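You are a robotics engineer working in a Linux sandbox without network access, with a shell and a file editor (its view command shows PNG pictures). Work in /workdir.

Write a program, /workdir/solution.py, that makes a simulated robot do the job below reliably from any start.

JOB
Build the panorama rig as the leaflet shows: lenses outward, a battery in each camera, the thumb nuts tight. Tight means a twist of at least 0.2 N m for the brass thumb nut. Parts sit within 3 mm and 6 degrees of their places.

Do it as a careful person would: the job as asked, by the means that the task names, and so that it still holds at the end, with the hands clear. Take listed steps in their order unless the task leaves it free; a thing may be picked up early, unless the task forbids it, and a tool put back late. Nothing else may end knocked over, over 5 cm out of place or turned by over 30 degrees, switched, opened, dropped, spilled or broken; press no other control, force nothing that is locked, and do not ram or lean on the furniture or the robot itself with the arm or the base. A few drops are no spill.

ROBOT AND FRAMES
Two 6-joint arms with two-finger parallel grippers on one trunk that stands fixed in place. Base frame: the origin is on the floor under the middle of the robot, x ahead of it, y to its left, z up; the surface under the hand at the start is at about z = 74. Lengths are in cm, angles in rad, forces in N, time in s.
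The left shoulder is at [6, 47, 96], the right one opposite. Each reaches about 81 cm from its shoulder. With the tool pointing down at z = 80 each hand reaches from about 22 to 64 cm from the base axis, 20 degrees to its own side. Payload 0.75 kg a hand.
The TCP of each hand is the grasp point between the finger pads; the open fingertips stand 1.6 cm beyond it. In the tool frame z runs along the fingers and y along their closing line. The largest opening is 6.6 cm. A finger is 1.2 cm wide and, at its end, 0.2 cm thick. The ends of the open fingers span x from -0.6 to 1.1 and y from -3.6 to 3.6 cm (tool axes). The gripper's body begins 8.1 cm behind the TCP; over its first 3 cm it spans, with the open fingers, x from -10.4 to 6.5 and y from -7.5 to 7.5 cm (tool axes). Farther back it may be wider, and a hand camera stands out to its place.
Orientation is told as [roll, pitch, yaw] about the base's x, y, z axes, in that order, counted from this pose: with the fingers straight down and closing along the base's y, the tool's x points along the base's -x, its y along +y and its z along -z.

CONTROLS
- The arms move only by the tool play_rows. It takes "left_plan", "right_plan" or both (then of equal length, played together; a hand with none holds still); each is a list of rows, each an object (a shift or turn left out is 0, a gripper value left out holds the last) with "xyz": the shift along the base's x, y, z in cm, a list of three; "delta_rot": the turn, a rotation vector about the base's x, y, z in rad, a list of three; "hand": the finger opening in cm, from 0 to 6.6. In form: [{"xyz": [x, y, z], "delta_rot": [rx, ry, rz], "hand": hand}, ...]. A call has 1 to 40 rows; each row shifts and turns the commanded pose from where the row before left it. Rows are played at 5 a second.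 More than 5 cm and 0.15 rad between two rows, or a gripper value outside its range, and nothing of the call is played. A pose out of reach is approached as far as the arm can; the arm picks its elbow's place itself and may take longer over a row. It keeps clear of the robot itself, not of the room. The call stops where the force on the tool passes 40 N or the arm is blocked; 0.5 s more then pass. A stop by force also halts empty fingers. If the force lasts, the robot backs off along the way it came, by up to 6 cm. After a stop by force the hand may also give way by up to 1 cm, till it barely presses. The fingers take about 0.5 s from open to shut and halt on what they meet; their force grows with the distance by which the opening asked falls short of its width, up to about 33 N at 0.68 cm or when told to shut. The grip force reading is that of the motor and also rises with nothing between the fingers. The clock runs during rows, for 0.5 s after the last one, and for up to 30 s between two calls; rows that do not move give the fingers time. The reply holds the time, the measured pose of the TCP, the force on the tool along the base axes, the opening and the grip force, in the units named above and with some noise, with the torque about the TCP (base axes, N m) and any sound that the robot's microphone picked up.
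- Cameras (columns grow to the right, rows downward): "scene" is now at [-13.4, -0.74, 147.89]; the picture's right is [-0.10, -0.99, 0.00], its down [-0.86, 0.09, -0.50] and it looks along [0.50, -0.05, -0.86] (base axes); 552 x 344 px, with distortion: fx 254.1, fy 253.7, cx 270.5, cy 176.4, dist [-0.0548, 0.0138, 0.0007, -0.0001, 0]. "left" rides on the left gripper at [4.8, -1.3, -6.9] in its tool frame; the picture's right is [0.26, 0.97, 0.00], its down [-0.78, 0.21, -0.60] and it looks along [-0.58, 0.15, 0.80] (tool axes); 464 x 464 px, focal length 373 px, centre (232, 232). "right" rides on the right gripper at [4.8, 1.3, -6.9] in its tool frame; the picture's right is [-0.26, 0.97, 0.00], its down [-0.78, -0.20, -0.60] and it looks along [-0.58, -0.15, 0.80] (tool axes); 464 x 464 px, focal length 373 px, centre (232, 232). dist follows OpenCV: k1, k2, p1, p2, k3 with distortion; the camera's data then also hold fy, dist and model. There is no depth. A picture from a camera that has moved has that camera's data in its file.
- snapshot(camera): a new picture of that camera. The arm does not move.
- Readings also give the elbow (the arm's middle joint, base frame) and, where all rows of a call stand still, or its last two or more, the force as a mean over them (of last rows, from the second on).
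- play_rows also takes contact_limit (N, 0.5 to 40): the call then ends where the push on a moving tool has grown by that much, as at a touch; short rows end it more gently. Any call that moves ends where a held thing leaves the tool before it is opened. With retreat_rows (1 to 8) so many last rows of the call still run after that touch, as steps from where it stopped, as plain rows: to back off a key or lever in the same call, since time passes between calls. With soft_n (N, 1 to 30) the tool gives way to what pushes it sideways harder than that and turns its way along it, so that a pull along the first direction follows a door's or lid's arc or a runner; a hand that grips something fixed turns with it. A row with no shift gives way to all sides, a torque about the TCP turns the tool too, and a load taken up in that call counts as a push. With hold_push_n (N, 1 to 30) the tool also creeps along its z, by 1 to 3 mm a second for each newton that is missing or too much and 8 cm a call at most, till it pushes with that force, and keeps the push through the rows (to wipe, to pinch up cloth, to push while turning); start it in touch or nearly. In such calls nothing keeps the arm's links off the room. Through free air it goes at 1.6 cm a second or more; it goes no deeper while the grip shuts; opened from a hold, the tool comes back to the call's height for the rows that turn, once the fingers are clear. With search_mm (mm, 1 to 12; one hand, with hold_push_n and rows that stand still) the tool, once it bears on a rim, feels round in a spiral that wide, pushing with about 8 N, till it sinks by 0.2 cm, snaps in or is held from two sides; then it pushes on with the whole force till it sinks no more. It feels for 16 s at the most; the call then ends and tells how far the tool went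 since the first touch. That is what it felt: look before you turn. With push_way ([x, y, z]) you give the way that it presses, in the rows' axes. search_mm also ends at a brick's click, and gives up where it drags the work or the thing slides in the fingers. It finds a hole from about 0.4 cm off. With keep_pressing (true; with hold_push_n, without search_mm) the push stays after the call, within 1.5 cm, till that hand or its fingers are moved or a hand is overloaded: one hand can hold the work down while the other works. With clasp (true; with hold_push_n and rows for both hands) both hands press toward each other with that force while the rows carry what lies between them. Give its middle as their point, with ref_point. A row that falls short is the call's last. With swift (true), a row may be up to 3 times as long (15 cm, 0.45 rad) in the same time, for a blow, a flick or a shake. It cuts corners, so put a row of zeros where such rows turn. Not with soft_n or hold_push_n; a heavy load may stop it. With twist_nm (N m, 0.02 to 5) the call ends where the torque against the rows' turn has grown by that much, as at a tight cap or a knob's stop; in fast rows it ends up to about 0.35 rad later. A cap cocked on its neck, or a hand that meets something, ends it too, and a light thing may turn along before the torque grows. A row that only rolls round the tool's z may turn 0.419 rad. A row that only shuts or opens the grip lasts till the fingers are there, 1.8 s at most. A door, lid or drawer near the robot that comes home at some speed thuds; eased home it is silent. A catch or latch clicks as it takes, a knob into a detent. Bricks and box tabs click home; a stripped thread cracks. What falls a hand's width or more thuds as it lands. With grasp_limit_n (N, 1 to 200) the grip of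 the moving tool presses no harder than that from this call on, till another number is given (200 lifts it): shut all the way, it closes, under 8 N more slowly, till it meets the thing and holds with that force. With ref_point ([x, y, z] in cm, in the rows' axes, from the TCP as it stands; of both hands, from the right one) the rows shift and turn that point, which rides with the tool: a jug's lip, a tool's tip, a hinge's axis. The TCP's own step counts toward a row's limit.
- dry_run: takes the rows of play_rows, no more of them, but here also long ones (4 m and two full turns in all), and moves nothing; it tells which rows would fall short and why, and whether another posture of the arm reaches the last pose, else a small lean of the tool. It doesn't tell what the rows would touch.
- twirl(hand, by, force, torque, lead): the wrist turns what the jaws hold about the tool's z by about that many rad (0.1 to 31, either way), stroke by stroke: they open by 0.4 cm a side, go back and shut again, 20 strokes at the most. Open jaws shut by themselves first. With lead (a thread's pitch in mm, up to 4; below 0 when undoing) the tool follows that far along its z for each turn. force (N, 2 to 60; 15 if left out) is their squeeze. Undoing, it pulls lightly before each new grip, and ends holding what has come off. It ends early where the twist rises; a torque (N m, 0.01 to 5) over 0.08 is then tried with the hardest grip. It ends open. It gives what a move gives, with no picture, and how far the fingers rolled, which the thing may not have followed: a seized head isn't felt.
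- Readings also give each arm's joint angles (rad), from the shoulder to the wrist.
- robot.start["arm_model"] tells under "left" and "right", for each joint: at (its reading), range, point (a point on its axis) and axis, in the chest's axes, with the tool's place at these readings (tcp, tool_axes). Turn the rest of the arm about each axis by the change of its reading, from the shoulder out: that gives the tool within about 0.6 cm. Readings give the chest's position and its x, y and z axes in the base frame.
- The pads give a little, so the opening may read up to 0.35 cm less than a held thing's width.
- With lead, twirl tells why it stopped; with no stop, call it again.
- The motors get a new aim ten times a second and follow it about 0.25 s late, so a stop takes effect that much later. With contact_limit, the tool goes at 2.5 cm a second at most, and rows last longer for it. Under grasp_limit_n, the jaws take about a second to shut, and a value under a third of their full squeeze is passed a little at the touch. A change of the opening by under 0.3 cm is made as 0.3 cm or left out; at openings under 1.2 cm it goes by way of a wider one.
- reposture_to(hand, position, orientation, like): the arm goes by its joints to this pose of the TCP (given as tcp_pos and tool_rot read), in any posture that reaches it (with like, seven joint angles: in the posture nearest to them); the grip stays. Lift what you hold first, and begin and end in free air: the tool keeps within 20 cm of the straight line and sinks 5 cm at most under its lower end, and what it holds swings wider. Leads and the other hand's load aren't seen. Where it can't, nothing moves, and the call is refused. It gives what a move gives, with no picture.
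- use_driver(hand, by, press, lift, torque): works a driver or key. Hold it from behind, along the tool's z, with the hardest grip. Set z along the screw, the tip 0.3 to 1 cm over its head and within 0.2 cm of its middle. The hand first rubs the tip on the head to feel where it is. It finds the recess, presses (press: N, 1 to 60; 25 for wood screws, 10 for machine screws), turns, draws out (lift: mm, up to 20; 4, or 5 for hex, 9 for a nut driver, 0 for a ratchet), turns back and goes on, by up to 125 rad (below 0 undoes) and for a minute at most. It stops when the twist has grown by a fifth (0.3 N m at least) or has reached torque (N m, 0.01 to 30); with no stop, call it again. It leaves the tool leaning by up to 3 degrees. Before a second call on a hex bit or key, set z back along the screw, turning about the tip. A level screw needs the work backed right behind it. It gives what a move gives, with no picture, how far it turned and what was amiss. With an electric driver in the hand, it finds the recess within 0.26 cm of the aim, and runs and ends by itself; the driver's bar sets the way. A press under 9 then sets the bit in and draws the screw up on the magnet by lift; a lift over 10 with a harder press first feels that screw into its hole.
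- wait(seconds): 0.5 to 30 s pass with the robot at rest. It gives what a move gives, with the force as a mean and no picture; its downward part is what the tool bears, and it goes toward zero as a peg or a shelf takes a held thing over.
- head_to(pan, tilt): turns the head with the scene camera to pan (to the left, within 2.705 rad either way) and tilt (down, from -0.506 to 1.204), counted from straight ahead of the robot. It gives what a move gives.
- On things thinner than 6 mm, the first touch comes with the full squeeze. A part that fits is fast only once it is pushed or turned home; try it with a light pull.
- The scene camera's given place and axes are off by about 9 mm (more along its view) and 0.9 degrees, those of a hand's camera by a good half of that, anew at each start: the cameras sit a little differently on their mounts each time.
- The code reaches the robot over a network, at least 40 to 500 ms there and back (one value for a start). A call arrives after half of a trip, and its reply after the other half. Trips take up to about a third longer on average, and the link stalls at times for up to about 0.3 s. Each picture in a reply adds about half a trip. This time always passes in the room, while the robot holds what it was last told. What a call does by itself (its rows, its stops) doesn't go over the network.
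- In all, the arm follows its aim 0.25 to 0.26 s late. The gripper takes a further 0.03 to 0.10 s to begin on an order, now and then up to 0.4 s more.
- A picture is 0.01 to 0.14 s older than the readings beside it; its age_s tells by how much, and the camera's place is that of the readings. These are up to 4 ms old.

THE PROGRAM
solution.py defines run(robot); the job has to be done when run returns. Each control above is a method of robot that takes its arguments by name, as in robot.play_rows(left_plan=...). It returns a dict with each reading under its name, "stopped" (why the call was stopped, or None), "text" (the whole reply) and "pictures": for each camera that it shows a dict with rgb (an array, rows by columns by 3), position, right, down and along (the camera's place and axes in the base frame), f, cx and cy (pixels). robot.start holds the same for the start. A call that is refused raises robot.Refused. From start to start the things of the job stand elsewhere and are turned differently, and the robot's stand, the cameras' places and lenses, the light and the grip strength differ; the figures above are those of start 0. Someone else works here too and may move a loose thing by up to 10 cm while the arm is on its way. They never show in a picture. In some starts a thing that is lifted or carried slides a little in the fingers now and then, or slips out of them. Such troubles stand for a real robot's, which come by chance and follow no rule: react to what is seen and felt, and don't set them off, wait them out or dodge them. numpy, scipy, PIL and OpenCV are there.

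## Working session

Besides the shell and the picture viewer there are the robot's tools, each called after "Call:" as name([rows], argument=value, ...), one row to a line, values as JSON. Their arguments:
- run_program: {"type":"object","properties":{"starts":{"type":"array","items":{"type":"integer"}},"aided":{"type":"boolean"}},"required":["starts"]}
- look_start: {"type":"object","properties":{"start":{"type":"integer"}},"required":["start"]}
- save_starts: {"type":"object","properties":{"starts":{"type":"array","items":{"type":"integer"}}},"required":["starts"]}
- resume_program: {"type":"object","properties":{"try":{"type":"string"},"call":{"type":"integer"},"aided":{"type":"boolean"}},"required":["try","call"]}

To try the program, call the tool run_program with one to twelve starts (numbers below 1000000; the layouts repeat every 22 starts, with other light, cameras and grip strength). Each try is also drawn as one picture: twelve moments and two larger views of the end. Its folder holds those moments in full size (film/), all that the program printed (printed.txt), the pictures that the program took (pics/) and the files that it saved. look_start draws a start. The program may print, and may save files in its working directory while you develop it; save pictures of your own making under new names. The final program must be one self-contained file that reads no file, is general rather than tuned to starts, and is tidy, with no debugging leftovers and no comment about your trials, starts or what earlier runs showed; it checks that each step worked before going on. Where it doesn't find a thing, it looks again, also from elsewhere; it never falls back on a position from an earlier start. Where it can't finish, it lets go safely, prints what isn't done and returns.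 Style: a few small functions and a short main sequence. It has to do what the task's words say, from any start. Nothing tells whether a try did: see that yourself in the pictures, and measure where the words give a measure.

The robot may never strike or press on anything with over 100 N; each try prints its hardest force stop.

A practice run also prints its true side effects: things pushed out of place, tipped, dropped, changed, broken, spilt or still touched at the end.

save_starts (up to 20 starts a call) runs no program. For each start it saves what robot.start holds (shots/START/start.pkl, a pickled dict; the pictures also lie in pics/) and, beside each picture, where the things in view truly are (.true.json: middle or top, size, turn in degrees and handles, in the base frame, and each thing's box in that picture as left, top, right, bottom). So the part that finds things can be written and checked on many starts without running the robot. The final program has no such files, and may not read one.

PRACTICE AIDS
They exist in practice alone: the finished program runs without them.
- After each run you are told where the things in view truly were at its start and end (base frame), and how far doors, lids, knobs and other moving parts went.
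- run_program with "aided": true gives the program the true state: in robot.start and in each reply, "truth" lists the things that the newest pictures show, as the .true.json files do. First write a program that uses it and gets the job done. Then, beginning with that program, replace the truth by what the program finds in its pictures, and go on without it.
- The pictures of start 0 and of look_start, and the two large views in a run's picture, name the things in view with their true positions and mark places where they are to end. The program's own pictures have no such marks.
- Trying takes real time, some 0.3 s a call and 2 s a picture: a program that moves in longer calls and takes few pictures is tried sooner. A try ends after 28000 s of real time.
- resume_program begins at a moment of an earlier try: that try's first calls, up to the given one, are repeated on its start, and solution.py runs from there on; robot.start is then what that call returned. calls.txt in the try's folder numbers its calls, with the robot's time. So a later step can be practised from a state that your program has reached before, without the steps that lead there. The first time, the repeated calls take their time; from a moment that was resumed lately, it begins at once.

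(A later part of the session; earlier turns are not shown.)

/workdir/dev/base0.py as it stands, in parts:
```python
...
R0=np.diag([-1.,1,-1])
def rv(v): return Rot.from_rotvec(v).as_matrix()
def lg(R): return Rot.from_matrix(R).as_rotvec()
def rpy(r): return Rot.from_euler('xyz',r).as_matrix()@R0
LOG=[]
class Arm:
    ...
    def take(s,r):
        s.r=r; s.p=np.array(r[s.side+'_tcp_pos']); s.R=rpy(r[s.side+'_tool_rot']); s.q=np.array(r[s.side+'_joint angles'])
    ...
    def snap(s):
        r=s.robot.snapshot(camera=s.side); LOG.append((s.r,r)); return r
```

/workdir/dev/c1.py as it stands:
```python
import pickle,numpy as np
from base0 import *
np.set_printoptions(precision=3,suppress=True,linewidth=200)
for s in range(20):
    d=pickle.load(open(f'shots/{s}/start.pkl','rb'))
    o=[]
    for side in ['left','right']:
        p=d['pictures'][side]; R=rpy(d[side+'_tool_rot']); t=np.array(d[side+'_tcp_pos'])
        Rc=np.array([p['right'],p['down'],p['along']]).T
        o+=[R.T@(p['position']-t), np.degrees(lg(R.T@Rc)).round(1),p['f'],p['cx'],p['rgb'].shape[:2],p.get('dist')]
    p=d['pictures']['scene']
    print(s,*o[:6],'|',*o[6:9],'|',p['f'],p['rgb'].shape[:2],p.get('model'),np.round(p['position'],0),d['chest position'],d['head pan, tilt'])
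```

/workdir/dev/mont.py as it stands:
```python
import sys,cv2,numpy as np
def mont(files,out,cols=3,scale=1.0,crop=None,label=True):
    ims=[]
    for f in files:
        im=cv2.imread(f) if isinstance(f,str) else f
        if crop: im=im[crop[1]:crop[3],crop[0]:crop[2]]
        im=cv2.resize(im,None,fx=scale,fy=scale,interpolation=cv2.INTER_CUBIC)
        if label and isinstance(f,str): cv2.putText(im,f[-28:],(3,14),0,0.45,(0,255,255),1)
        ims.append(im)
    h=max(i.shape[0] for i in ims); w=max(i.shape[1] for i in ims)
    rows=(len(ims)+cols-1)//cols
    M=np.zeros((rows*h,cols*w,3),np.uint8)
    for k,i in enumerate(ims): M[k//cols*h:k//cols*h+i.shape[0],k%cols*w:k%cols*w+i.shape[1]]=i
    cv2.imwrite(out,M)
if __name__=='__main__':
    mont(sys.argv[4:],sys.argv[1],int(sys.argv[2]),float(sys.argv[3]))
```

View /workdir/view/a.png

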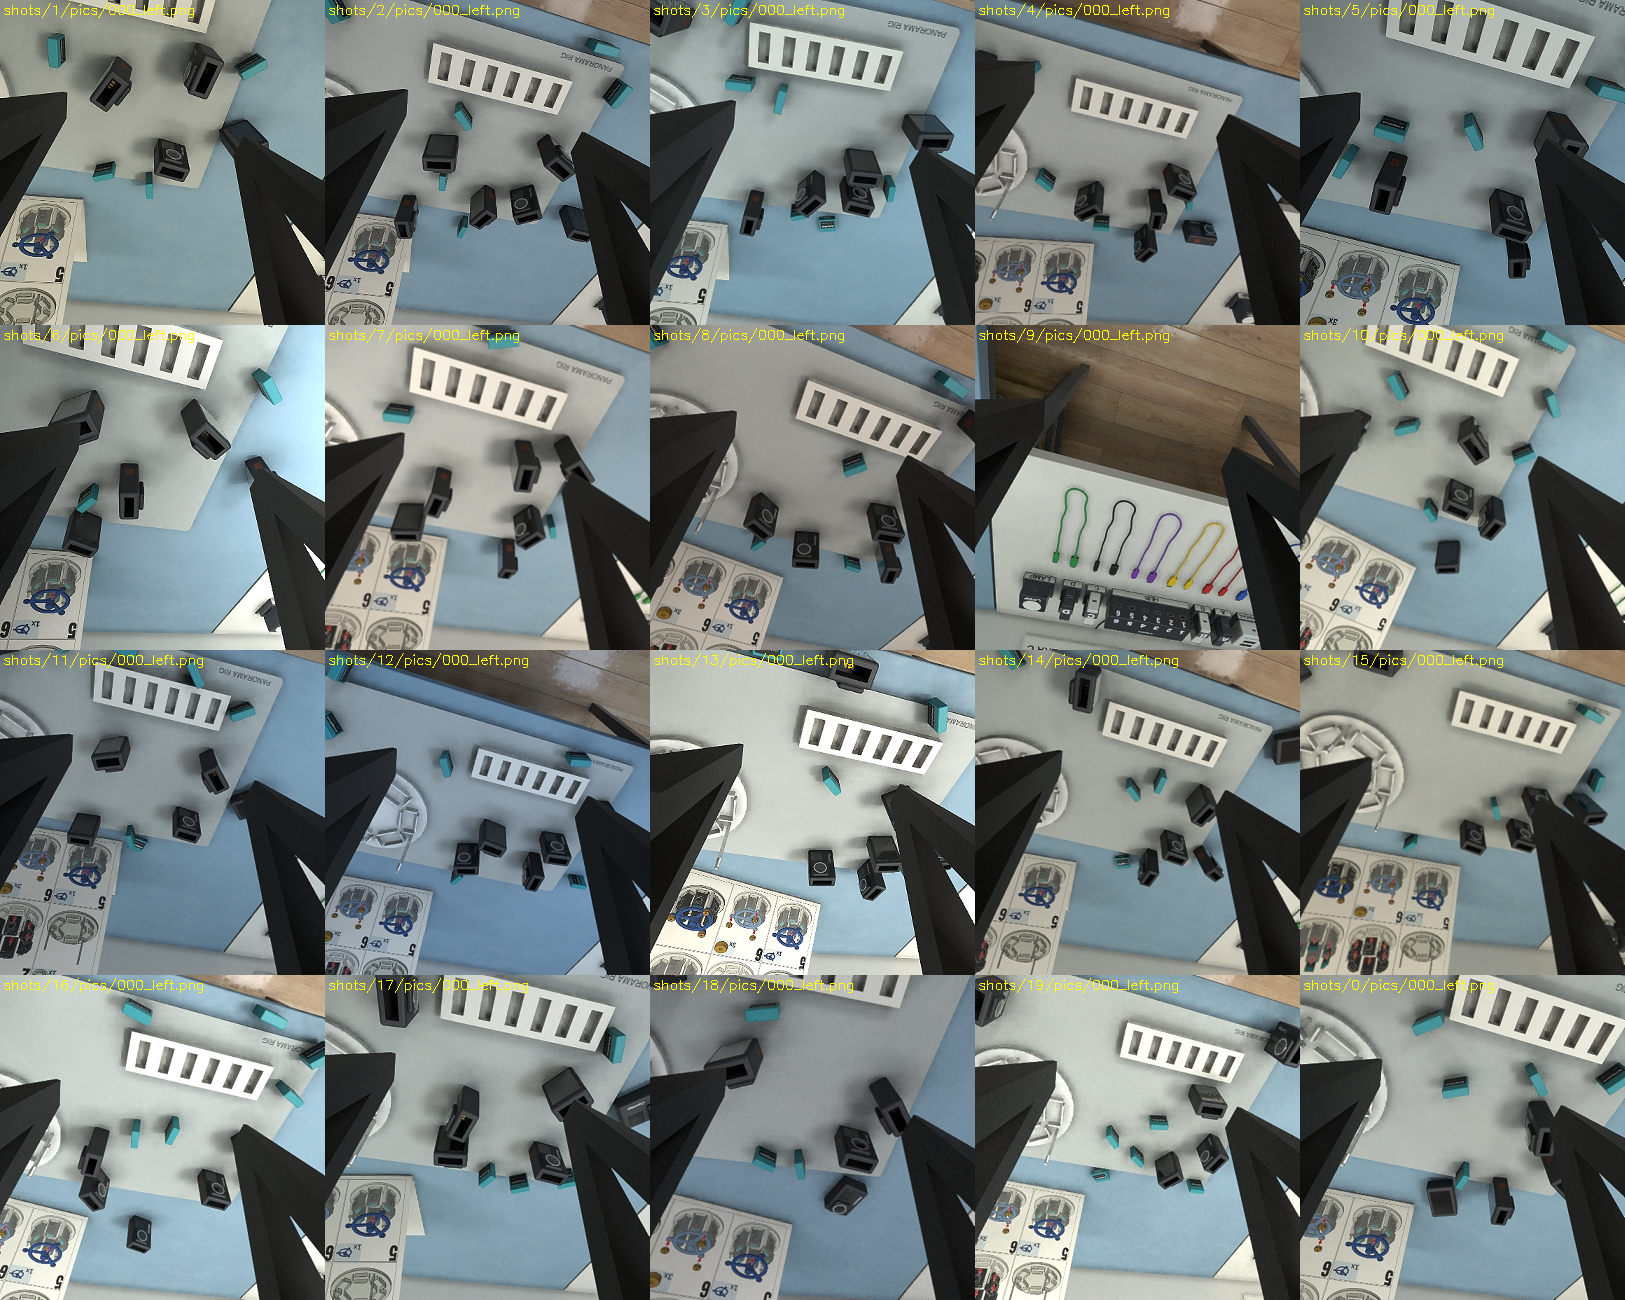

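```bash
cd /workdir; echo $PYTHONPATH; python3 dev/c1.py; python3 - <<'E'
import pickle
for s in range(20):
    d=pickle.load(open(f'shots/{s}/start.pkl','rb'))
    print(s,d['left_tcp_pos'],d['left_tool_rot'],d['right_tcp_pos'],d['right_tool_rot'],d['arm_model']['left']['point'][0],d['arm_model']['right']['point'][0], d['left_opening'])
E
```

```text
0 [ 4.753 -1.333 -6.931] [-31.2 -23.9  72.5] 372.7 232.0 (464, 464) None | [ 4.739  1.191 -7.011] [-25.7 -33.3 100.9] 372.7 | 254.1 (344, 552) radial [-13.  -1. 148.] [-0.01, -0.0, 95.99] [-0.101, 1.042]
1 [ 4.768 -1.322 -6.934] [-31.2 -24.   72.4] 372.7 232.0 (464, 464) None | [ 4.769  1.197 -7.007] [-25.7 -33.3 100.8] 372.7 | 242.4 (344, 552) radial [-11.   0. 150.] [-0.0, 0.01, 96.0] [0.028, 0.749]
2 [ 4.724 -1.216 -6.956] [-31.1 -24.   72.5] 372.7 232.0 (464, 464) None | [ 4.725  1.315 -6.994] [-25.6 -33.4 100.8] 372.7 | 281.5 (344, 552) radial [-13.  -2. 149.] [0.01, -0.01, 96.0] [-0.227, 0.948]
3 [ 4.72  -1.267 -6.954] [-31.1 -24.1  72.4] 372.7 232.0 (464, 464) None | [ 4.758  1.23  -6.979] [-25.7 -33.6 100.8] 372.7 | 276.9 (344, 552) radial [-12.  -2. 150.] [0.0, -0.0, 95.99] [-0.173, 0.833]
4 [ 4.724 -1.294 -6.908] [-31.1 -24.2  72.4] 372.7 232.0 (464, 464) None | [ 4.727  1.211 -7.003] [-25.7 -33.5 100.8] 372.7 | 278.5 (344, 552) radial [-11.  -0. 150.] [0.0, -0.01, 95.99] [-0.003, 0.733]
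5 [ 4.732 -1.191 -6.971] [-31.2 -23.9  72.4] 372.7 232.0 (464, 464) None | [ 4.738  1.304 -7.007] [-25.7 -33.3 100.8] 372.7 | 242.9 (344, 552) radial [-13.  -0. 148.] [-0.01, 0.0, 96.01] [-0.061, 1.023]
6 [ 4.796 -1.326 -6.941] [-31.2 -23.9  72.4] 372.7 232.0 (464, 464) None | [ 4.798  1.252 -6.99 ] [-25.6 -33.3 100.8] 372.7 | 226.6 (344, 552) radial [-12.  -1. 149.] [-0.01, -0.01, 95.99] [-0.103, 0.852]
7 [ 4.787 -1.213 -6.919] [-31.3 -24.1  72.5] 372.7 232.0 (464, 464) None | [ 4.762  1.312 -6.982] [-25.8 -33.4 100.9] 372.7 | 262.2 (344, 552) radial [-13.  -3. 149.] [-0.01, 0.02, 96.0] [-0.396, 0.885]
8 [ 4.773 -1.206 -6.935] [-31.2 -24.   72.6] 372.7 232.0 (464, 464) None | [ 4.744  1.308 -7.014] [-25.7 -33.3 100.9] 372.7 | 293.3 (344, 552) radial [-12.  -1. 150.] [-0.03, -0.01, 96.02] [-0.089, 0.768]
9 [ 4.824 -1.305 -6.942] [-31.2 -23.9  72.5] 372.7 232.0 (464, 464) None | [ 4.817  1.222 -6.973] [-25.7 -33.2 100.8] 372.7 | 236.9 (344, 552) radial [-12.   1. 150.] [0.0, -0.0, 95.99] [0.068, 0.785]
10 [ 4.847 -1.281 -6.929] [-31.2 -24.   72.5] 372.7 232.0 (464, 464) None | [ 4.815  1.324 -7.007] [-25.5 -33.4 100.8] 372.7 | 262.0 (344, 552) radial [-12.   1. 150.] [-0.02, -0.01, 96.0] [0.133, 0.796]
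11 [ 4.839 -1.312 -6.953] [-31.1 -23.9  72.4] 372.7 232.0 (464, 464) None | [ 4.851  1.278 -6.987] [-25.7 -33.3 100.8] 372.7 | 246.6 (344, 552) radial [-12.  -1. 149.] [0.01, 0.01, 96.0] [-0.113, 0.876]
12 [ 4.78  -1.208 -6.931] [-31.1 -24.   72.4] 372.7 232.0 (464, 464) None | [ 4.741  1.305 -6.978] [-25.7 -33.4 100.8] 372.7 | 245.2 (344, 552) radial [-12.   1. 149.] [0.01, 0.01, 96.0] [0.133, 0.904]
13 [ 4.432 -1.147 -6.385] [-31.2 -24.   72.3] 372.7 232.0 (464, 464) None | [ 4.812  1.267 -6.973] [-25.8 -33.4 100.7] 372.7 | 260.0 (344, 552) radial [-13.  -1. 149.] [-0.01, -0.0, 95.99] [-0.148, 0.913]
14 [ 4.708 -1.267 -6.949] [-31.1 -23.9  72.4] 372.7 232.0 (464, 464) None | [ 4.689  1.256 -7.025] [-25.6 -33.3 100.9] 372.7 | 260.5 (344, 552) radial [-13.   2. 149.] [0.0, 0.01, 96.01] [0.208, 0.948]
15 [ 4.8   -1.212 -6.922] [-31.3 -24.   72.3] 372.7 232.0 (464, 464) None | [ 4.768  1.349 -7.005] [-25.7 -33.4 100.7] 372.7 | 278.0 (344, 552) radial [-12.  -1. 150.] [0.01, 0.01, 96.0] [-0.101, 0.764]
16 [ 4.823 -1.266 -6.956] [-31.2 -23.9  72.5] 372.7 232.0 (464, 464) None | [ 4.837  1.281 -6.998] [-25.7 -33.3 100.8] 372.7 | 240.6 (344, 552) radial [-13.  -1. 148.] [-0.01, -0.01, 96.01] [-0.113, 0.988]
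17 [ 4.748 -1.239 -6.926] [-31.1 -23.9  72.4] 372.7 232.0 (464, 464) None | [ 4.743  1.296 -6.99 ] [-25.7 -33.3 100.8] 372.7 | 267.2 (344, 552) radial [-13.   1. 149.] [-0.01, -0.01, 96.0] [0.131, 0.946]
18 [ 4.712 -1.245 -6.924] [-31.2 -24.   72.4] 372.7 232.0 (464, 464) None | [ 4.713  1.249 -7.017] [-25.7 -33.4 100.9] 372.7 | 268.7 (344, 552) radial [-12.  -2. 149.] [0.01, -0.02, 96.0] [-0.229, 0.848]
19 [ 4.82  -1.308 -6.919] [-31.1 -24.   72.4] 372.7 232.0 (464, 464) None | [ 4.83   1.232 -6.992] [-25.6 -33.4 100.7] 372.7 | 282.3 (344, 552) radial [-13.  -0. 149.] [0.01, 0.01, 96.0] [-0.037, 0.953]
0 [33.94, 9.73, 99.2] [0.019, 0.014, -0.003] [30.25, -18.26, 108.16] [-0.014, 0.012, 0.004] [6.0, 47.0, -4.8] [6.0, -47.0, -4.81] 6.61
1 [36.84, 19.83, 102.64] [0.014, 0.016, -0.002] [34.02, -9.09, 101.01] [-0.018, 0.014, 0.007] [6.0, 47.0, -4.8] [6.0, -47.0, -4.81] 6.6
2 [32.7, 13.47, 103.35] [0.017, 0.014, -0.003] [37.5, -18.26, 100.08] [-0.014, 0.016, 0.005] [6.0, 47.0, -4.8] [6.0, -47.0, -4.81] 6.61
3 [36.46, 20.36, 103.77] [0.014, 0.016, -0.001] [34.75, -5.28, 95.67] [-0.019, 0.014, 0.007] [6.0, 47.0, -4.8] [6.0, -47.0, -4.81] 6.6
4 [27.42, 9.26, 105.88] [0.021, 0.013, -0.004] [36.31, -20.62, 104.61] [-0.014, 0.016, 0.004] [6.0, 47.0, -4.8] [6.0, -47.0, -4.81] 6.59
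5 [38.98, 14.97, 95.71] [0.017, 0.015, -0.002] [43.29, -25.77, 99.41] [-0.012, 0.019, 0.004] [6.0, 47.0, -4.8] [6.0, -47.0, -4.81] 6.61
6 [37.77, 23.59, 98.78] [0.012, 0.016, -0.004] [39.6, -12.9, 95.81] [-0.016, 0.015, 0.005] [6.0, 47.0, -4.8] [6.0, -47.0, -4.81] 6.6
7 [33.76, 10.47, 101.36] [0.019, 0.016, -0.003] [37.7, -17.76, 99.37] [-0.016, 0.017, 0.005] [6.0, 47.0, -4.81] [6.0, -47.0, -4.8] 6.6
8 [32.66, 13.57, 101.07] [0.017, 0.014, -0.003] [43.09, -28.51, 102.01] [-0.01, 0.017, 0.004] [6.0, 47.0, -4.8] [6.0, -47.0, -4.81] 6.6
9 [34.25, 69.76, 103.87] [-0.015, 0.023, 0.002] [31.06, -16.82, 108.89] [-0.016, 0.012, 0.005] [6.0, 47.0, -4.8] [6.0, -47.0, -4.81] 6.61
10 [32.73, 25.97, 105.15] [0.012, 0.016, -0.003] [34.77, -4.56, 95.66] [-0.017, 0.014, 0.009] [6.0, 47.0, -4.8] [6.0, -47.0, -4.81] 6.6
11 [34.19, 24.23, 107.92] [0.014, 0.016, -0.002] [33.71, -10.46, 103.0] [-0.018, 0.014, 0.005] [6.0, 47.0, -4.8] [6.0, -47.0, -4.81] 6.59
12 [26.3, 12.36, 107.68] [0.019, 0.009, -0.002] [32.59, -13.63, 104.73] [-0.017, 0.014, 0.005] [6.0, 47.0, -4.8] [6.0, -47.0, -4.81] 6.59
13 [32.28, 14.37, 100.44] [0.014, 0.014, -0.006] [37.28, -18.63, 99.73] [-0.014, 0.018, 0.003] [6.0, 47.0, -4.81] [6.0, -47.0, -4.8] 6.6
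14 [26.89, 10.83, 107.61] [0.019, 0.012, -0.004] [32.01, -14.99, 106.31] [-0.016, 0.012, 0.004] [6.0, 47.0, -4.8] [6.0, -47.0, -4.81] 6.6
15 [28.31, 5.93, 108.59] [0.019, 0.011, -0.005] [42.97, -24.93, 97.93] [-0.01, 0.019, 0.004] [6.0, 47.0, -4.81] [6.0, -47.0, -4.8] 6.59
16 [31.96, 15.12, 101.97] [0.017, 0.014, -0.003] [34.31, -8.23, 103.42] [-0.019, 0.012, 0.005] [6.0, 47.0, -4.8] [6.0, -47.0, -4.81] 6.6
17 [37.33, 18.72, 100.22] [0.016, 0.016, -0.002] [36.94, -19.35, 102.41] [-0.011, 0.016, 0.007] [6.0, 47.0, -4.8] [6.0, -47.0, -4.81] 6.6
18 [37.85, 17.62, 98.98] [0.015, 0.014, -0.004] [32.92, -12.79, 102.64] [-0.017, 0.014, 0.004] [6.0, 47.0, -4.8] [6.0, -47.0, -4.8] 6.6
19 [28.04, 7.36, 108.48] [0.019, 0.012, -0.002] [35.28, -22.47, 107.64] [-0.014, 0.016, 0.002] [6.0, 47.0, -4.81] [6.0, -47.0, -4.8] 6.6
```

```bash
cd /workdir; cat >> dev/base0.py <<'E'
def Rz(a): return rv([0,0,a])
def Ry(a): return rv([0,a,0])
def Rx(a): return rv([a,0,0])
UP,FORE,HAND,BEND=30.594,30.0,19.98,0.1974
def sh(side): return np.array([6,47. if side=='left' else -47.,96])
def ik(side,p,R):
    w=np.array(p)-HAND*R[:,2]-sh(side); az=np.arctan2(w[1],w[0]); r=np.hypot(w[0],w[1]); d=np.linalg.norm(w)
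    c=(d*d-UP*UP-FORE*FORE)/(2*UP*FORE)
    if c>1: return None
    e=np.arccos(c); a=np.arctan2(r,w[2])-np.arctan2(FORE*np.sin(e),UP+FORE*np.cos(e))
    M=(Rz(az)@Ry(a+e)).T@R
    return np.array([az,a-BEND,e+BEND,np.arctan2(M[1,2],M[0,2]),np.arccos(np.clip(M[2,2],-1,1)),np.arctan2(M[2,1],-M[2,0])])
def fk(side,q):
    A=Rz(q[0]); e=sh(side)+A@Ry(q[1]+BEND)@[0,0,UP]; B=A@Ry(q[1]+q[2]); w=e+B[:,2]*FORE
    R=B@Rz(q[3])@Ry(q[4])@Rz(q[5]); return w+HAND*R[:,2],R
def qread(side,r):
    q=np.array(r[side+'_joint angles'])[[0,1,3,4,5,6]]
    return q*[-1,1,1,-1,1,-1] if side=='left' else q
E
cat dev/base0.py - > solution.py <<'E'
import io,contextlib
def run(robot):
    np.set_printoptions(precision=1,suppress=True,linewidth=200)
    R=Arm(robot,'right'); log=[]
    def go(p,Rm=None,tag='',**k):
        with contextlib.redirect_stdout(io.StringIO()): r=R.go(p,Rm,**k)
        qc=ik('right',R.cp,R.cR); q=ik('right',R.p,R.R)
        log.append((tag,R.cp,R.cR,R.p,R.R,r['time'],r['right_ft_force']))
        print(tag,'%.1f'%r['time'],'cmd',10*(R.cp-P),'p',10*(R.p-P),'dq',1000*(q-qc),'q',1000*(q-q0),'F',r['right_ft_force'])
    P=np.array([42,-15,95.]); q0=ik('right',P,rpy([0,0,0.5]))
    print(ik('right',R.p,R.R)*1000,qread('right',robot.start)*1000)
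    go(P,rpy([0,0,0.5]),'first')
    for i in range(5): go(P,None,'wait')
    for ax in [2,0]:
        for d in [1,2,3,4,5,6,7,8,7,6,5,4,3,2,1,0,-1,-2,-3,-4,0]:
            go(P+np.eye(3)[ax]*d*.1,None,'ax%d'%ax)
    for d in [20,0,0,-20,0,0,50,0,0,0]:
        go(P+np.eye(3)[2]*d*.1,None,'big')
    pickle.dump(log,open('log.pkl','wb'))
E
```

```text
(no output)
```

Call:
run_program(starts=[0])

```text
start 0: the program ran to its end; ended at 48 s after 58 calls; force stops 0; side effects: none; picture: runs/005_start0/film.png
truly, at the start (base frame, cm): rig base middle [48.0, -7.0, 79.9], turned -90.0 degrees; rig camera middle [45.4, 22.1, 78.1], turned 17.0 degrees; teal battery middle [43.4, 10.4, 76.5], turned 116.0 degrees; rig camera middle [60.5, 22.6, 78.1], turned -173.0 degrees; teal battery middle [37.1, 28.7, 76.5], turned 150.0 degrees; rig camera middle [32.0, -15.6, 78.1], turned -147.0 degrees; teal battery middle [39.8, 19.6, 76.5], turned 48.0 degrees; rig camera middle [51.9, 28.9, 78.1], turned -124.0 degrees; teal battery middle [29.5, -1.9, 76.5], turned 156.0 degrees; rig camera middle [65.3, 13.7, 75.5], turned 113.0 degrees; teal battery middle [58.1, 15.3, 76.5], turned 169.0 degrees; rig camera middle [29.6, 2.9, 78.1], turned -173.0 degrees; teal battery middle [36.8, 5.7, 76.5], turned 126.0 degrees; blue top plate middle [47.0, -26.6, 76.2], turned -78.0 degrees; spacer tube middle [33.5, -23.0, 79.5], turned -90.0 degrees; spacer tube middle [33.5, -28.0, 79.5], turned -90.0 degrees
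truly, at the end (base frame, cm): rig base middle [48.0, -7.0, 79.9], turned -90.0 degrees; rig camera middle [45.4, 22.1, 78.1], turned 17.0 degrees; teal battery middle [43.4, 10.4, 76.5], turned 116.0 degrees; rig camera middle [60.5, 22.6, 78.1], turned -173.0 degrees; teal battery middle [37.1, 28.7, 76.5], turned 150.0 degrees; rig camera middle [32.0, -15.6, 78.1], turned -147.0 degrees; teal battery middle [39.8, 19.6, 76.5], turned 48.0 degrees; rig camera middle [51.9, 28.9, 78.1], turned -124.0 degrees; teal battery middle [29.5, -1.9, 76.5], turned 156.0 degrees; rig camera middle [65.3, 13.7, 75.5], turned 113.0 degrees; teal battery middle [58.1, 15.3, 76.5], turned 169.0 degrees; rig camera middle [29.6, 2.9, 78.1], turned -173.0 degrees; teal battery middle [36.8, 5.7, 76.5], turned 126.0 degrees; blue top plate middle [47.0, -26.6, 76.2], turned -78.0 degrees; spacer tube middle [33.5, -23.0, 79.5], turned -90.0 degrees; spacer tube middle [33.5, -28.0, 79.5], turned -90.0 degrees
5.1  12.3  -2.7 -11.7] q [-11.2  11.7  -3.8  12.3   0.7 -14.4] F [7.7, 5.1, 2.9]
ax0 34.8 cmd [1. 0. 0.] p [ 1.8 -2.5 -5.8] dq [ -9.5   8.7   5.5  11.   -2.2 -12.4] q [-10.8  11.4   1.   11.   -0.5 -13.8] F [8.6, 5.5, 1.7]
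ax0 35.5 cmd [0. 0. 0.] p [ 1.6 -2.6 -6.3] dq [-10.7  11.    3.4  11.   -2.5 -13.7] q [-10.7  11.    3.4  11.   -2.5 -13.7] F [8.1, 6.3, 0.9]
ax0 36.4 cmd [-1.  0.  0.] p [ 0.2 -2.4 -8.1] dq [-10.1  13.1   6.2  11.4  -5.4 -13.2] q [ -8.7  10.4  10.6  11.4  -7.1 -11.8] F [10.0, 7.9, 0.3]
ax0 37.1 cmd [-2.  0.  0.] p [-1.2 -2.1 -8.9] dq [ -9.6  13.8   7.8  12.7  -6.9 -13. ] q [ -6.8   8.4  16.5  12.7 -10.3 -10.2] F [9.8, 8.1, 0.3]
ax0 38.0 cmd [-3.  0.  0.] p [-2.2 -2.3 -8.7] dq [-10.1  14.6   5.9  13.2  -3.9 -13.5] q [-5.9  6.5 19.  13.2 -8.9 -9.4] F [10.3, 8.4, 0.7]
ax0 38.8 cmd [-4.  0.  0.] p [-3.3 -2.5 -8.7] dq [-10.2  13.2   8.2  13.   -5.8 -13.7] q [ -4.6   2.4  25.7  13.  -12.5  -8.1] F [10.3, 7.7, 0.1]
ax0 39.6 cmd [0. 0. 0.] p [-3.7 -2.6 -8.6] dq [ -3.5   2.   26.   11.2 -11.   -6.7] q [ -3.5   2.   26.   11.2 -11.   -6.7] F [-1.8, -1.3, -3.0]
big 40.4 cmd [ 0.  0. 20.] p [-3.5 -2.7  6.5] dq [ -4.2  11.4  27.2  11.6 -10.4  -6.7] q [ -4.2   0.5 -22.5  11.6  50.2  -6.7] F [0.4, 0.2, -5.1]
big 41.2 cmd [0. 0. 0.] p [-2.  -1.4 -3.1] dq [-4.5 -0.5 11.5 12.4 -2.4 -7.7] q [-4.5 -0.5 11.5 12.4 -2.4 -7.7] F [6.0, 5.2, 2.6]
big 42.0 cmd [0. 0. 0.] p [-2.  -1.4 -3.5] dq [-4.3 -1.7 14.6 11.9 -6.4 -7.5] q [-4.3 -1.7 14.6 11.9 -6.4 -7.5] F [6.5, 5.4, 2.0]
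big 42.8 cmd [  0.   0. -20.] p [ -2.1  -1.  -16.8] dq [ -3.1 -15.7  15.   10.9  -6.7  -6.7] q [ -3.1  -0.8  58.6  10.9 -65.3  -6.7] F [0.9, 1.4, 3.7]
big 43.6 cmd [0. 0. 0.] p [-3.8 -2.8 -8.7] dq [ -4.3  -0.3  30.2  12.7 -15.2  -7.8] q [ -4.3  -0.3  30.2  12.7 -15.2  -7.8] F [-4.1, -2.8, -3.1]
big 44.4 cmd [0. 0. 0.] p [-3.9 -2.9 -7.8] dq [ -4.4  -1.5  29.   12.7 -12.9  -7.8] q [ -4.4  -1.5  29.   12.7 -12.9  -7.8] F [-4.2, -3.0, -3.3]
big 45.4 cmd [ 0.  0. 50.] p [-2.7 -2.4 34.9] dq [ -4.8  10.5  33.7  11.5 -16.1  -6.3] q [  -4.8   -8.4 -103.4   11.5  139.9   -6.3] F [0.9, 0.4, -4.2]
big 46.4 cmd [0. 0. 0.] p [-1.7 -1.   1.5] dq [-4.1 -9.9 11.  11.9 -3.8 -7.2] q [-4.1 -9.9 11.  11.9 -3.8 -7.2] F [2.5, 0.9, 2.2]
big 47.1 cmd [0. 0. 0.] p [-1.6 -1.1  0.4] dq [ -4.2 -10.5  15.8  11.5  -9.9  -7.3] q [ -4.2 -10.5  15.8  11.5  -9.9  -7.3] F [0.7, 1.3, 2.2]
big 47.9 cmd [0. 0. 0.] p [-1.6 -1.1  0.2] dq [ -4.2 -10.4  16.3  11.5 -10.5  -7.3] q [ -4.2 -10.4  16.3  11.5 -10.5  -7.3] F [2.0, 1.0, 2.0]
```

```bash
cd /workdir; cat $(ls -d runs/* | tail -1)/printed.txt | head -40
```

```text
[ 869.9   70.1 1412.8    0.1 1677.   865.8] [ 869.   72. 1412.    0. 1677.  864.]
first 1.8 cmd [0. 0. 0.] p [-6.4 -2.7  0.1] dq [  0.7 -16.4  26.5   9.7   0.1   1. ] q [  0.7 -16.4  26.5   9.7   0.1   1. ] F [-8.7, -6.6, -2.1]
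wait 2.6 cmd [0. 0. 0.] p [-5.9 -2.2 -0.1] dq [  0.6 -15.3  25.3  10.2  -2.   -0.3] q [  0.6 -15.3  25.3  10.2  -2.   -0.3] F [-8.6, -6.6, -0.8]
wait 3.4 cmd [0. 0. 0.] p [-5.6 -2.4  0.2] dq [ -0.2 -15.2  24.1  10.2  -0.9  -1. ] q [ -0.2 -15.2  24.1  10.2  -0.9  -1. ] F [-8.2, -7.2, -2.3]
wait 4.2 cmd [0. 0. 0.] p [-5.5 -2.3  0.2] dq [ -0.1 -15.4  24.4  10.   -2.   -0.8] q [ -0.1 -15.4  24.4  10.   -2.   -0.8] F [-7.9, -5.2, -1.5]
wait 5.0 cmd [0. 0. 0.] p [-5.4 -2.2  0.3] dq [ -0.  -15.   23.4  10.   -1.4  -0.8] q [ -0.  -15.   23.4  10.   -1.4  -0.8] F [-8.0, -6.9, -1.1]
wait 5.8 cmd [0. 0. 0.] p [-5.3 -2.2  0.3] dq [ -0.2 -14.7  22.9  10.   -1.3  -0.9] q [ -0.2 -14.7  22.9  10.   -1.3  -0.9] F [-7.2, -6.0, -1.0]
ax2 6.6 cmd [0. 0. 1.] p [-4.8 -1.5  0.1] dq [  0.  -12.5  23.4  10.5  -6.1  -0.9] q [  0.  -13.1  21.   10.5  -3.1  -0.9] F [-8.6, -6.8, -2.8]
ax2 7.4 cmd [0. 0. 2.] p [-4.6 -1.4  0.1] dq [ -0.1 -11.1  24.5  10.5  -8.6  -3. ] q [ -0.1 -12.3  19.8  10.5  -2.6  -3. ] F [-8.9, -7.3, -3.1]
ax2 8.2 cmd [0. 0. 3.] p [-4.2 -1.2  1.2] dq [-0.4 -9.6 21.8 10.5 -7.3 -3.2] q [ -0.4 -11.5  14.7  10.5   1.6  -3.2] F [-9.2, -6.9, -1.7]
ax2 9.0 cmd [0. 0. 4.] p [-4.2 -1.2  1.9] dq [-0.4 -9.5 22.5 10.5 -8.2 -3.2] q [ -0.4 -12.   13.1  10.5   3.7  -3.2] F [-9.2, -6.7, -2.0]
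ax2 9.8 cmd [0. 0. 5.] p [-4.2 -1.3  2.1] dq [-0.7 -7.8 22.6 10.9 -8.  -3.5] q [ -0.7 -10.9  10.7  10.9   7.   -3.5] F [-8.2, -5.7, -1.8]
ax2 10.6 cmd [0. 0. 6.] p [-3.8 -1.1  3.3] dq [-0.9 -6.4 19.6 10.9 -6.4 -3.7] q [ -0.9 -10.1   5.4  10.9  11.5  -3.7] F [-8.9, -6.9, -2.7]
ax2 11.4 cmd [0. 0. 7.] p [-4.  -1.3  3.5] dq [-1.2 -5.6 21.  11.4 -6.6 -4. ] q [-1.2 -9.9  4.3 11.4 14.3 -4. ] F [-9.0, -5.5, -2.1]
ax2 12.2 cmd [0. 0. 8.] p [-4.1 -1.4  3.6] dq [-1.2 -5.6 24.  11.4 -9.7 -4. ] q [ -1.2 -10.4   4.9  11.4  14.3  -4. ] F [-6.7, -6.1, -3.0]
ax2 13.0 cmd [0. 0. 7.] p [-4.  -1.4  3.8] dq [-1.3 -6.  20.6 11.4 -5.9 -4.2] q [ -1.3 -10.3   4.   11.4  15.1  -4.2] F [-6.4, -3.8, -0.9]
ax2 13.8 cmd [0. 0. 6.] p [-3.5 -1.1  3.8] dq [-1.4 -5.9 17.1 10.9 -4.4 -4.1] q [-1.4 -9.6  2.9 10.9 13.5 -4.1] F [-6.3, -4.8, 0.2]
ax2 14.6 cmd [0. 0. 5.] p [-3.4 -1.1  3.8] dq [-1.5 -6.2 14.3 10.9 -1.2 -4.3] q [-1.5 -9.4  2.4 10.9 13.7 -4.3] F [-6.1, -3.7, -0.7]
ax2 15.4 cmd [0. 0. 4.] p [-2.8 -0.2  3.9] dq [-0.8 -7.5 12.6 10.6 -4.4 -3.5] q [ -0.8 -10.    3.2  10.6   7.6  -3.5] F [-1.5, -0.5, 1.8]
ax2 16.2 cmd [0. 0. 3.] p [-2.3  0.1  3.5] dq [-1.5 -8.2 11.8 11.9 -6.2 -4.6] q [ -1.5 -10.1   4.7  11.9   2.8  -4.6] F [2.0, 2.3, 3.1]
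ax2 17.1 cmd [0. 0. 2.] p [-2.2  0.   3.2] dq [-1.8 -8.7 10.1 11.9 -4.1 -4.9] q [-1.8 -9.9  5.4 11.9  1.9 -4.9] F [-0.3, 0.6, 2.8]
ax2 17.9 cmd [0. 0. 1.] p [-1.8  0.3  3. ] dq [ -1.5 -10.2   9.8  11.   -6.2  -4.5] q [ -1.5 -10.8   7.5  11.   -3.2  -4.5] F [0.5, 1.0, 3.7]
ax2 18.7 cmd [0. 0. 0.] p [-1.4  0.   2. ] dq [-2.6 -9.8  9.2 11.  -6.  -5.6] q [-2.6 -9.8  9.2 11.  -6.  -5.6] F [0.1, 2.3, 3.5]
ax2 19.5 cmd [ 0.  0. -1.] p [-1.8 -0.7 -0.2] dq [ -3.3 -10.4  14.2  11.5  -8.4  -6.4] q [ -3.3  -9.7  16.5  11.5 -11.4  -6.4] F [1.5, 2.4, 3.3]
ax2 20.4 cmd [ 0.  0. -2.] p [-1.7 -0.6 -0.7] dq [ -3.1 -11.6  14.5  11.   -9.5  -6.2] q [ -3.1 -10.3  19.1  11.  -15.4  -6.2] F [2.0, 2.2, 3.6]
ax2 21.1 cmd [ 0.  0. -3.] p [-1.4 -0.4 -0.6] dq [ -3.2 -11.    9.9  11.   -5.4  -6.3] q [ -3.2  -9.1  16.8  11.  -14.3  -6.3] F [0.3, 1.9, 2.5]
ax2 21.9 cmd [ 0.  0. -4.] p [-1.3 -0.3 -1.2] dq [ -3.1 -11.5   9.3  10.8  -5.3  -6.2] q [ -3.1  -8.8  18.5  10.8 -17.2  -6.2] F [1.2, 0.3, 3.4]
ax2 22.7 cmd [0. 0. 0.] p [-2.5 -1.2 -1.6] dq [ -3.1  -8.9  19.9  11.4 -11.5  -6.2] q [ -3.1  -8.9  19.9  11.4 -11.5  -6.2] F [-5.2, -3.8, 0.8]
ax0 23.5 cmd [1. 0. 0.] p [-2.6 -1.4 -1.7] dq [ -2.  -11.6  24.7  11.6 -12.6  -5.1] q [ -3.3  -8.9  20.2  11.6 -10.9  -6.5] F [-6.9, -6.0, -1.1]
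ax0 24.3 cmd [2. 0. 0.] p [-2.5 -1.3 -1.7] dq [ -0.5 -10.8  23.5  11.5  -8.   -3.6] q [-3.3 -5.4 14.6 11.5 -4.6 -6.3] F [-8.6, -6.2, -1.5]
ax0 25.1 cmd [3. 0. 0.] p [-1.3 -2.2 -1.3] dq [ -2.2 -12.7  25.3  11.5  -7.8  -5.3] q [-6.3 -4.6 11.9 11.5 -2.7 -9.4] F [-9.9, -7.5, -2.1]
ax0 25.9 cmd [4. 0. 0.] p [-0.1 -2.  -1.5] dq [ -2.2 -11.6  24.1  11.5  -7.8  -5.2] q [ -7.7  -0.7   6.3  11.5  -0.9 -10.7] F [-8.2, -6.9, -1.9]
ax0 26.8 cmd [5. 0. 0.] p [ 0.6 -1.6 -1.5] dq [ -1.2 -11.5  24.   11.5  -7.8  -4.2] q [ -8.    2.1   1.6  11.5   0.9 -11. ] F [-8.2, -8.2, -2.3]
ax0 27.6 cmd [6. 0. 0.] p [ 1.5 -1.2 -1.2] dq [ -0.4 -11.1  22.3  11.4  -6.5  -3.4] q [ -8.6   5.4  -4.6  11.4   4.  -11.6] F [-9.3, -7.3, -2.2]
ax0 28.3 cmd [7. 0. 0.] p [ 1.9 -1.3 -1.2] dq [  0.2 -13.   25.5  11.4  -7.7  -2.7] q [ -9.3   6.2  -6.   11.4   4.5 -12.3] F [-8.8, -7.2, -1.5]
ax0 29.1 cmd [8. 0. 0.] p [ 3.  -1.3 -1.2] dq [  0.1 -12.8  25.1  11.4  -7.6  -2.8] q [-10.8   9.2 -11.   11.4   6.5 -13.7] F [-9.7, -7.6, -2.3]
ax0 30.0 cmd [7. 0. 0.] p [ 3.3 -1.1 -1.3] dq [-1.3 -8.6 18.6 11.4 -5.3 -4.3] q [-10.9  10.6 -12.9  11.4   7.  -13.8] F [-7.8, -5.3, -0.6]
ax0 30.8 cmd [6. 0. 0.] p [ 3.4 -1.  -1.3] dq [-2.7 -5.3 13.2 11.4 -3.1 -5.6] q [-10.9  11.1 -13.7  11.4   7.3 -13.8] F [0.5, 1.5, 1.0]
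ax0 31.6 cmd [5. 0. 0.] p [ 3.4 -1.1 -1.3] dq [-4.2 -2.8  9.  11.4 -1.5 -7.1] q [-11.   10.9 -13.3  11.4   7.2 -13.9] F [0.1, -1.0, 1.7]
ax0 32.4 cmd [4. 0. 0.] p [ 3.7 -1.  -1.4] dq [-5.6 -0.3  5.3 11.  -2.2 -8.5] q [-11.1  10.6 -12.5  11.    4.7 -14. ] F [2.7, 3.0, 2.3]
```

```bash
cd /workdir; df -h . | tail -1; cat >> dev/base0.py <<'E'
CAMP={'left':np.array([4.77,-1.27,-6.93]),'right':np.array([4.77,1.27,-6.99])}
def ok(side,p,R,m=58.5):
    q=ik(side,p,R)
    return q is not None and np.linalg.norm(np.array(p)-HAND*R[:,2]-sh(side))<m and abs(q[5])<2.9 and q[4]<2.1 and q[4]>0.2 and abs(q[3])<2
def goq(A,p,R,hand=None):
    q0=ik(A.side,A.cp,A.cR); q1=ik(A.side,p,R)
    n=int(np.ceil(max(np.abs(q1-q0).sum()/0.13,np.linalg.norm(np.array(p)-A.cp)/3,1)))
    rows=[];pp,RR=A.cp,A.cR
    for i in range(1,n+1):
        a,b=fk(A.side,q0+(q1-q0)*i/n)
        rows.append({'xyz':list(a-pp),'delta_rot':list(lg(b@RR.T))}); pp,RR=a,b
        if hand is not None: rows[-1]['hand']=hand
    rows+=[{}]*2
    for i in range(0,len(rows),40): r=A.robot.play_rows(**{A.side+'_plan':rows[i:i+40]})
    A.take(r); A.cp,A.cR=pp,RR
    if r['stopped']: print(r['text'])
    return r
def aim(side,target,R,dist,off=(0,0)):
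    """TCP place from which the hand camera looks at target"""
    s=1 if side=='left' else -1
    d=np.array([-0.45+off[0],0.13*s+off[1],0.88]); d/=np.linalg.norm(d)
    return np.array(target)-R@(CAMP[side]+d*dist)
E
cat dev/base0.py - > solution.py <<'E'
def run(robot):
    rng=np.random.default_rng(1)
    L,R=Arm(robot,'left'),Arm(robot,'right')
    B=np.array([t['centre'] for t in robot.start['truth']['things'] if t['name']=='rig base'][0]); B[2]=77
    for A,O in ((R,L),(L,R)):
        s=1 if O.side=='left' else -1
        goq(O,[30,40*s,104],rpy([0,0,0]))
        az=np.arctan2(*(B-sh(A.side))[1::-1])
        poses=[]
        while len(poses)<(36 if A is R else 14):
            Rm=Rz(az)@Ry(rng.uniform(-0.8,0.3))@Rx(rng.uniform(-.3,.3))@Rz(rng.uniform(-2.8,2.8) if A is R else rng.uniform(-1,1))@R0
            p=aim(A.side,B,Rm,rng.uniform(20,32))
            if ok(A.side,p,Rm) and p[2]>92 and p[0]<60: poses.append((ik(A.side,p,Rm)[5],p,Rm))
        poses.sort(key=lambda x:x[0])
        for k,(_,p,Rm) in enumerate(poses):
            goq(A,A.cp+[0,0,3],A.cR); goq(A,p+[0,0,3],Rm); goq(A,p,Rm); A.snap()
        if A is R:
            Rm=Rz(az)@R0; p=aim('right',B,Rm,26); goq(A,p+[0,0,5],Rm)
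            for d in [(0,0,0),(1,0,0),(0,0,0),(-1,0,0),(0,0,0),(0,1,0),(0,0,0),(0,-1,0),(0,0,0),(0,0,2),(0,0,0),(0,0,-2),(0,0,0)]:
                goq(A,p+d,Rm); A.snap()
            for d in [(.1,0,0),(0,0,0),(-.1,0,0),(0,0,0),(0,.1,0),(0,0,0),(0,-.1,0),(0,0,0),(0,0,.1),(0,0,0),(0,0,-.1),(0,0,0)]:
                goq(A,p,rv(d)@Rm); A.snap()
    pickle.dump(LOG,open('log.pkl','wb'))
E
python3 - <<'E'
import pickle
l=pickle.load(open('/workdir/runs/004_start0/log.pkl','rb'))
print(type(l[0][1]['truth']), str(l[0][1]['truth'])[:500], l[0][1]['taken'])
E
```

```text
/dev/vda        252G  1.4G   80G   2% /
<class 'list'> [{'name': 'rig base', 'centre': [48.0, -7.0, 79.9], 'size': [18.2, 18.2, 10.3], 'yaw': -90.0, 'tilt': 0, 'foot_top_z': [74.8, 85.1]}, {'name': 'rig camera', 'centre': [45.4, 22.1, 78.1], 'size': [4.6, 3.1, 6.6], 'yaw': 17.0, 'tilt': 0, 'foot_top_z': [74.8, 81.4]}, {'name': 'teal battery', 'centre': [43.4, 10.4, 76.5], 'size': [3.2, 1.1, 3.4], 'yaw': 116.0, 'tilt': 0, 'foot_top_z': [74.8, 78.2]}, {'name': 'rig camera', 'centre': [60.5, 22.6, 78.1], 'size': [4.6, 3.1, 6.6], 'yaw': -173.0, 'tilt':  
```

```bash
cd /workdir; sed -i "s/robot.start\['truth'\]\['things'\]/robot.start['truth']/" solution.py
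```

```text
(no output)
```

Call:
run_program(starts=[0,15,18], aided=true)

```text
start 0: the program ran to its end; ended at 394 s after 255 calls; force stops 0; side effects: none; picture: runs/006_start0/film.png
truly, at the start (base frame, cm): rig base middle [48.0, -7.0, 79.9], turned -90.0 degrees; rig camera middle [45.4, 22.1, 78.1], turned 17.0 degrees; teal battery middle [43.4, 10.4, 76.5], turned 116.0 degrees; rig camera middle [60.5, 22.6, 78.1], turned -173.0 degrees; teal battery middle [37.1, 28.7, 76.5], turned 150.0 degrees; rig camera middle [32.0, -15.6, 78.1], turned -147.0 degrees; teal battery middle [39.8, 19.6, 76.5], turned 48.0 degrees; rig camera middle [51.9, 28.9, 78.1], turned -124.0 degrees; teal battery middle [29.5, -1.9, 76.5], turned 156.0 degrees; rig camera middle [65.3, 13.7, 75.5], turned 113.0 degrees; teal battery middle [58.1, 15.3, 76.5], turned 169.0 degrees; rig camera middle [29.6, 2.9, 78.1], turned -173.0 degrees; teal battery middle [36.8, 5.7, 76.5], turned 126.0 degrees; blue top plate middle [47.0, -26.6, 76.2], turned -78.0 degrees; spacer tube middle [33.5, -23.0, 79.5], turned -90.0 degrees; spacer tube middle [33.5, -28.0, 79.5], turned -90.0 degrees
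truly, at the end (base frame, cm): rig base middle [48.0, -7.0, 79.9], turned -90.0 degrees; rig camera middle [45.4, 22.1, 78.1], turned 17.0 degrees; teal battery middle [43.4, 10.4, 76.5], turned 116.0 degrees; rig camera middle [60.5, 22.6, 78.1], turned -173.0 degrees; teal battery middle [37.1, 28.7, 76.5], turned 150.0 degrees; rig camera middle [32.0, -15.6, 78.1], turned -147.0 degrees; teal battery middle [39.8, 19.6, 76.5], turned 48.0 degrees; rig camera middle [51.9, 28.9, 78.1], turned -124.0 degrees; teal battery middle [29.5, -1.9, 76.5], turned 156.0 degrees; rig camera middle [65.3, 13.7, 75.5], turned 113.0 degrees; teal battery middle [58.1, 15.3, 76.5], turned 169.0 degrees; rig camera middle [29.6, 2.9, 78.1], turned -173.0 degrees; teal battery middle [36.8, 5.7, 76.5], turned 126.0 degrees; blue top plate middle [47.0, -26.6, 76.2], turned -78.0 degrees; spacer tube middle [33.5, -23.0, 79.5], turned -90.0 degrees; spacer tube middle [33.5, -28.0, 79.5], turned -90.0 degrees

start 15: the program ran to its end; ended at 407 s after 254 calls; force stops 0; side effects: none; picture: runs/006_start15/film.png
truly, at the start (base frame, cm): rig base middle [48.0, -7.0, 79.9], turned -90.0 degrees; rig camera middle [44.7, 26.0, 78.1], turned -84.0 degrees; teal battery middle [29.0, 27.2, 76.5], turned 83.0 degrees; rig camera middle [55.4, 17.0, 78.1], turned -103.0 degrees; teal battery middle [39.3, 35.3, 75.7], turned 14.0 degrees; rig camera middle [33.9, -14.7, 78.1], turned 43.0 degrees; teal battery middle [28.6, -8.9, 76.5], turned 176.0 degrees; rig camera middle [52.7, 26.0, 78.1], turned -98.0 degrees; teal battery middle [62.2, 5.5, 75.7], turned 145.0 degrees; rig camera middle [44.6, 35.2, 77.7], turned 98.0 degrees; teal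 battery middle [49.0, 19.5, 76.5], turned 29.0 degrees; rig camera middle [29.2, -2.9, 78.1], turned -90.0 degrees; teal battery middle [26.8, -18.9, 75.7], turned 87.0 degrees; blue top plate middle [54.4, -37.4, 76.2], turned -102.0 degrees; spacer tube middle [33.5, -23.0, 79.5], turned -90.0 degrees; spacer tube middle [33.5, -28.0, 79.5], turned -90.0 degrees
truly, at the end (base frame, cm): rig base middle [48.0, -7.0, 79.9], turned -90.0 degrees; rig camera middle [44.7, 26.0, 78.1], turned -84.0 degrees; teal battery middle [29.0, 27.2, 76.5], turned 83.0 degrees; rig camera middle [55.4, 17.0, 78.1], turned -103.0 degrees; teal battery middle [39.3, 35.3, 75.7], turned 14.0 degrees; rig camera middle [33.9, -14.7, 78.1], turned 43.0 degrees; teal battery middle [28.6, -8.9, 76.5], turned 176.0 degrees; rig camera middle [52.7, 26.0, 78.1], turned -98.0 degrees; teal battery middle [62.2, 5.5, 75.7], turned 145.0 degrees; rig camera middle [44.6, 35.2, 77.7], turned 98.0 degrees; teal battery middle [49.0, 19.5, 76.5], turned 29.0 degrees; rig camera middle [29.2, -2.9, 78.1], turned -90.0 degrees; teal battery middle [26.8, -18.9, 75.7], turned 87.0 degrees; blue top plate middle [54.4, -37.4, 76.2], turned -102.0 degrees; spacer tube middle [33.5, -23.0, 79.5], turned -90.0 degrees; spacer tube middle [33.5, -28.0, 79.5], turned -90.0 degrees

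start 18: the program ran to its end; ended at 467 s after 255 calls; force stops 0; side effects: none; picture: runs/006_start18/film.png
truly, at the start (base frame, cm): rig base middle [48.5, -5.8, 79.9], turned -89.0 degrees; rig camera middle [46.3, 29.5, 78.1], turned 43.0 degrees; teal battery middle [38.9, 13.8, 76.5], turned -74.0 degrees; rig camera middle [26.6, 2.8, 77.9], turned 28.0 degrees; teal battery middle [58.3, 20.8, 76.5], turned -160.0 degrees; rig camera middle [44.2, 11.7, 78.1], turned 114.0 degrees; teal battery middle [28.6, 13.6, 76.5], turned -82.0 degrees; rig camera middle [52.7, 27.3, 78.1], turned -97.0 degrees; teal battery middle [58.1, 15.7, 76.5], turned -113.0 degrees; rig camera middle [35.6, 5.0, 78.1], turned -176.0 degrees; teal battery middle [33.7, -8.7, 76.5], turned 173.0 degrees; rig camera middle [65.2, 29.7, 75.5], turned -110.0 degrees; teal battery middle [29.4, 29.6, 76.5], turned -178.0 degrees; blue top plate middle [49.3, -28.6, 76.2], turned -69.0 degrees; spacer tube middle [34.2, -22.0, 79.5], turned -89.0 degrees; spacer tube middle [34.3, -27.0, 79.5], turned -89.0 degrees
truly, at the end (base frame, cm): rig base middle [48.5, -5.8, 79.9], turned -89.0 degrees; rig camera middle [46.3, 29.5, 78.1], turned 43.0 degrees; teal battery middle [38.9, 13.8, 76.5], turned -74.0 degrees; rig camera middle [26.6, 2.8, 77.9], turned 28.0 degrees; teal battery middle [58.3, 20.8, 76.5], turned -160.0 degrees; rig camera middle [44.2, 11.7, 78.1], turned 114.0 degrees; teal battery middle [28.6, 13.6, 76.5], turned -82.0 degrees; rig camera middle [52.7, 27.3, 78.1], turned -97.0 degrees; teal battery middle [58.1, 15.7, 76.5], turned -113.0 degrees; rig camera middle [35.6, 5.0, 78.1], turned -176.0 degrees; teal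 battery middle [33.7, -8.7, 76.5], turned 173.0 degrees; rig camera middle [65.2, 29.7, 75.5], turned -110.0 degrees; teal battery middle [29.4, 29.6, 76.5], turned -178.0 degrees; blue top plate middle [49.3, -28.6, 76.2], turned -69.0 degrees; spacer tube middle [34.2, -22.0, 79.5], turned -89.0 degrees; spacer tube middle [34.3, -27.0, 79.5], turned -89.0 degrees
```

```bash
cd /workdir; ls runs
```

```text
002_start1
003_start0
004_start0
005_start0
006_start0
006_start15
006_start18
```

```bash
cd /workdir; for d in runs/006*; do stat -c '%y %n' $d/solution.py $d/log.pkl $d/film.png; done; ls -l --time-style=full-iso runs/006_start0/pics | sed -n '10,14p;150,156p'; python3 dev/mont.py view/a.png 4 0.9 $(ls runs/006_start0/pics/*right.png | sed -n '2~3p' | head -12)
```

```text
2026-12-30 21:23:54.753130149 +0000 runs/006_start0/solution.py
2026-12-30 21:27:53.583495735 +0000 runs/006_start0/log.pkl
1970-01-01 00:00:00.000000000 +0000 runs/006_start0/film.png
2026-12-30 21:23:54.720020071 +0000 runs/006_start15/solution.py
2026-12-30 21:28:07.563496246 +0000 runs/006_start15/log.pkl
1970-01-01 00:00:00.000000000 +0000 runs/006_start15/film.png
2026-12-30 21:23:55.312468946 +0000 runs/006_start18/solution.py
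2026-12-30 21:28:41.223497476 +0000 runs/006_start18/log.pkl
1970-01-01 00:00:00.000000000 +0000 runs/006_start18/film.png
-rw-r--r-- 1 agent agent    196 1970-01-01 00:00:00.000000000 +0000 013_right.json
-rw-r--r-- 1 agent agent 290990 1970-01-01 00:00:00.000000000 +0000 013_right.png
-rw-r--r-- 1 agent agent    200 1970-01-01 00:00:00.000000000 +0000 018_right.json
-rw-r--r-- 1 agent agent 304809 1970-01-01 00:00:00.000000000 +0000 018_right.png
-rw-r--r-- 1 agent agent    200 1970-01-01 00:00:00.000000000 +0000 023_right.json
-rw-r--r-- 1 agent agent    195 1970-01-01 00:00:00.000000000 +0000 279_left.json
-rw-r--r-- 1 agent agent 296491 1970-01-01 00:00:00.000000000 +0000 279_left.png
-rw-r--r-- 1 agent agent    197 1970-01-01 00:00:00.000000000 +0000 283_left.json
-rw-r--r-- 1 agent agent 294561 1970-01-01 00:00:00.000000000 +0000 283_left.png
-rw-r--r-- 1 agent agent    196 1970-01-01 00:00:00.000000000 +0000 287_left.json
-rw-r--r-- 1 agent agent 290437 1970-01-01 00:00:00.000000000 +0000 287_left.png
-rw-r--r-- 1 agent agent    197 1970-01-01 00:00:00.000000000 +0000 291_left.json
```

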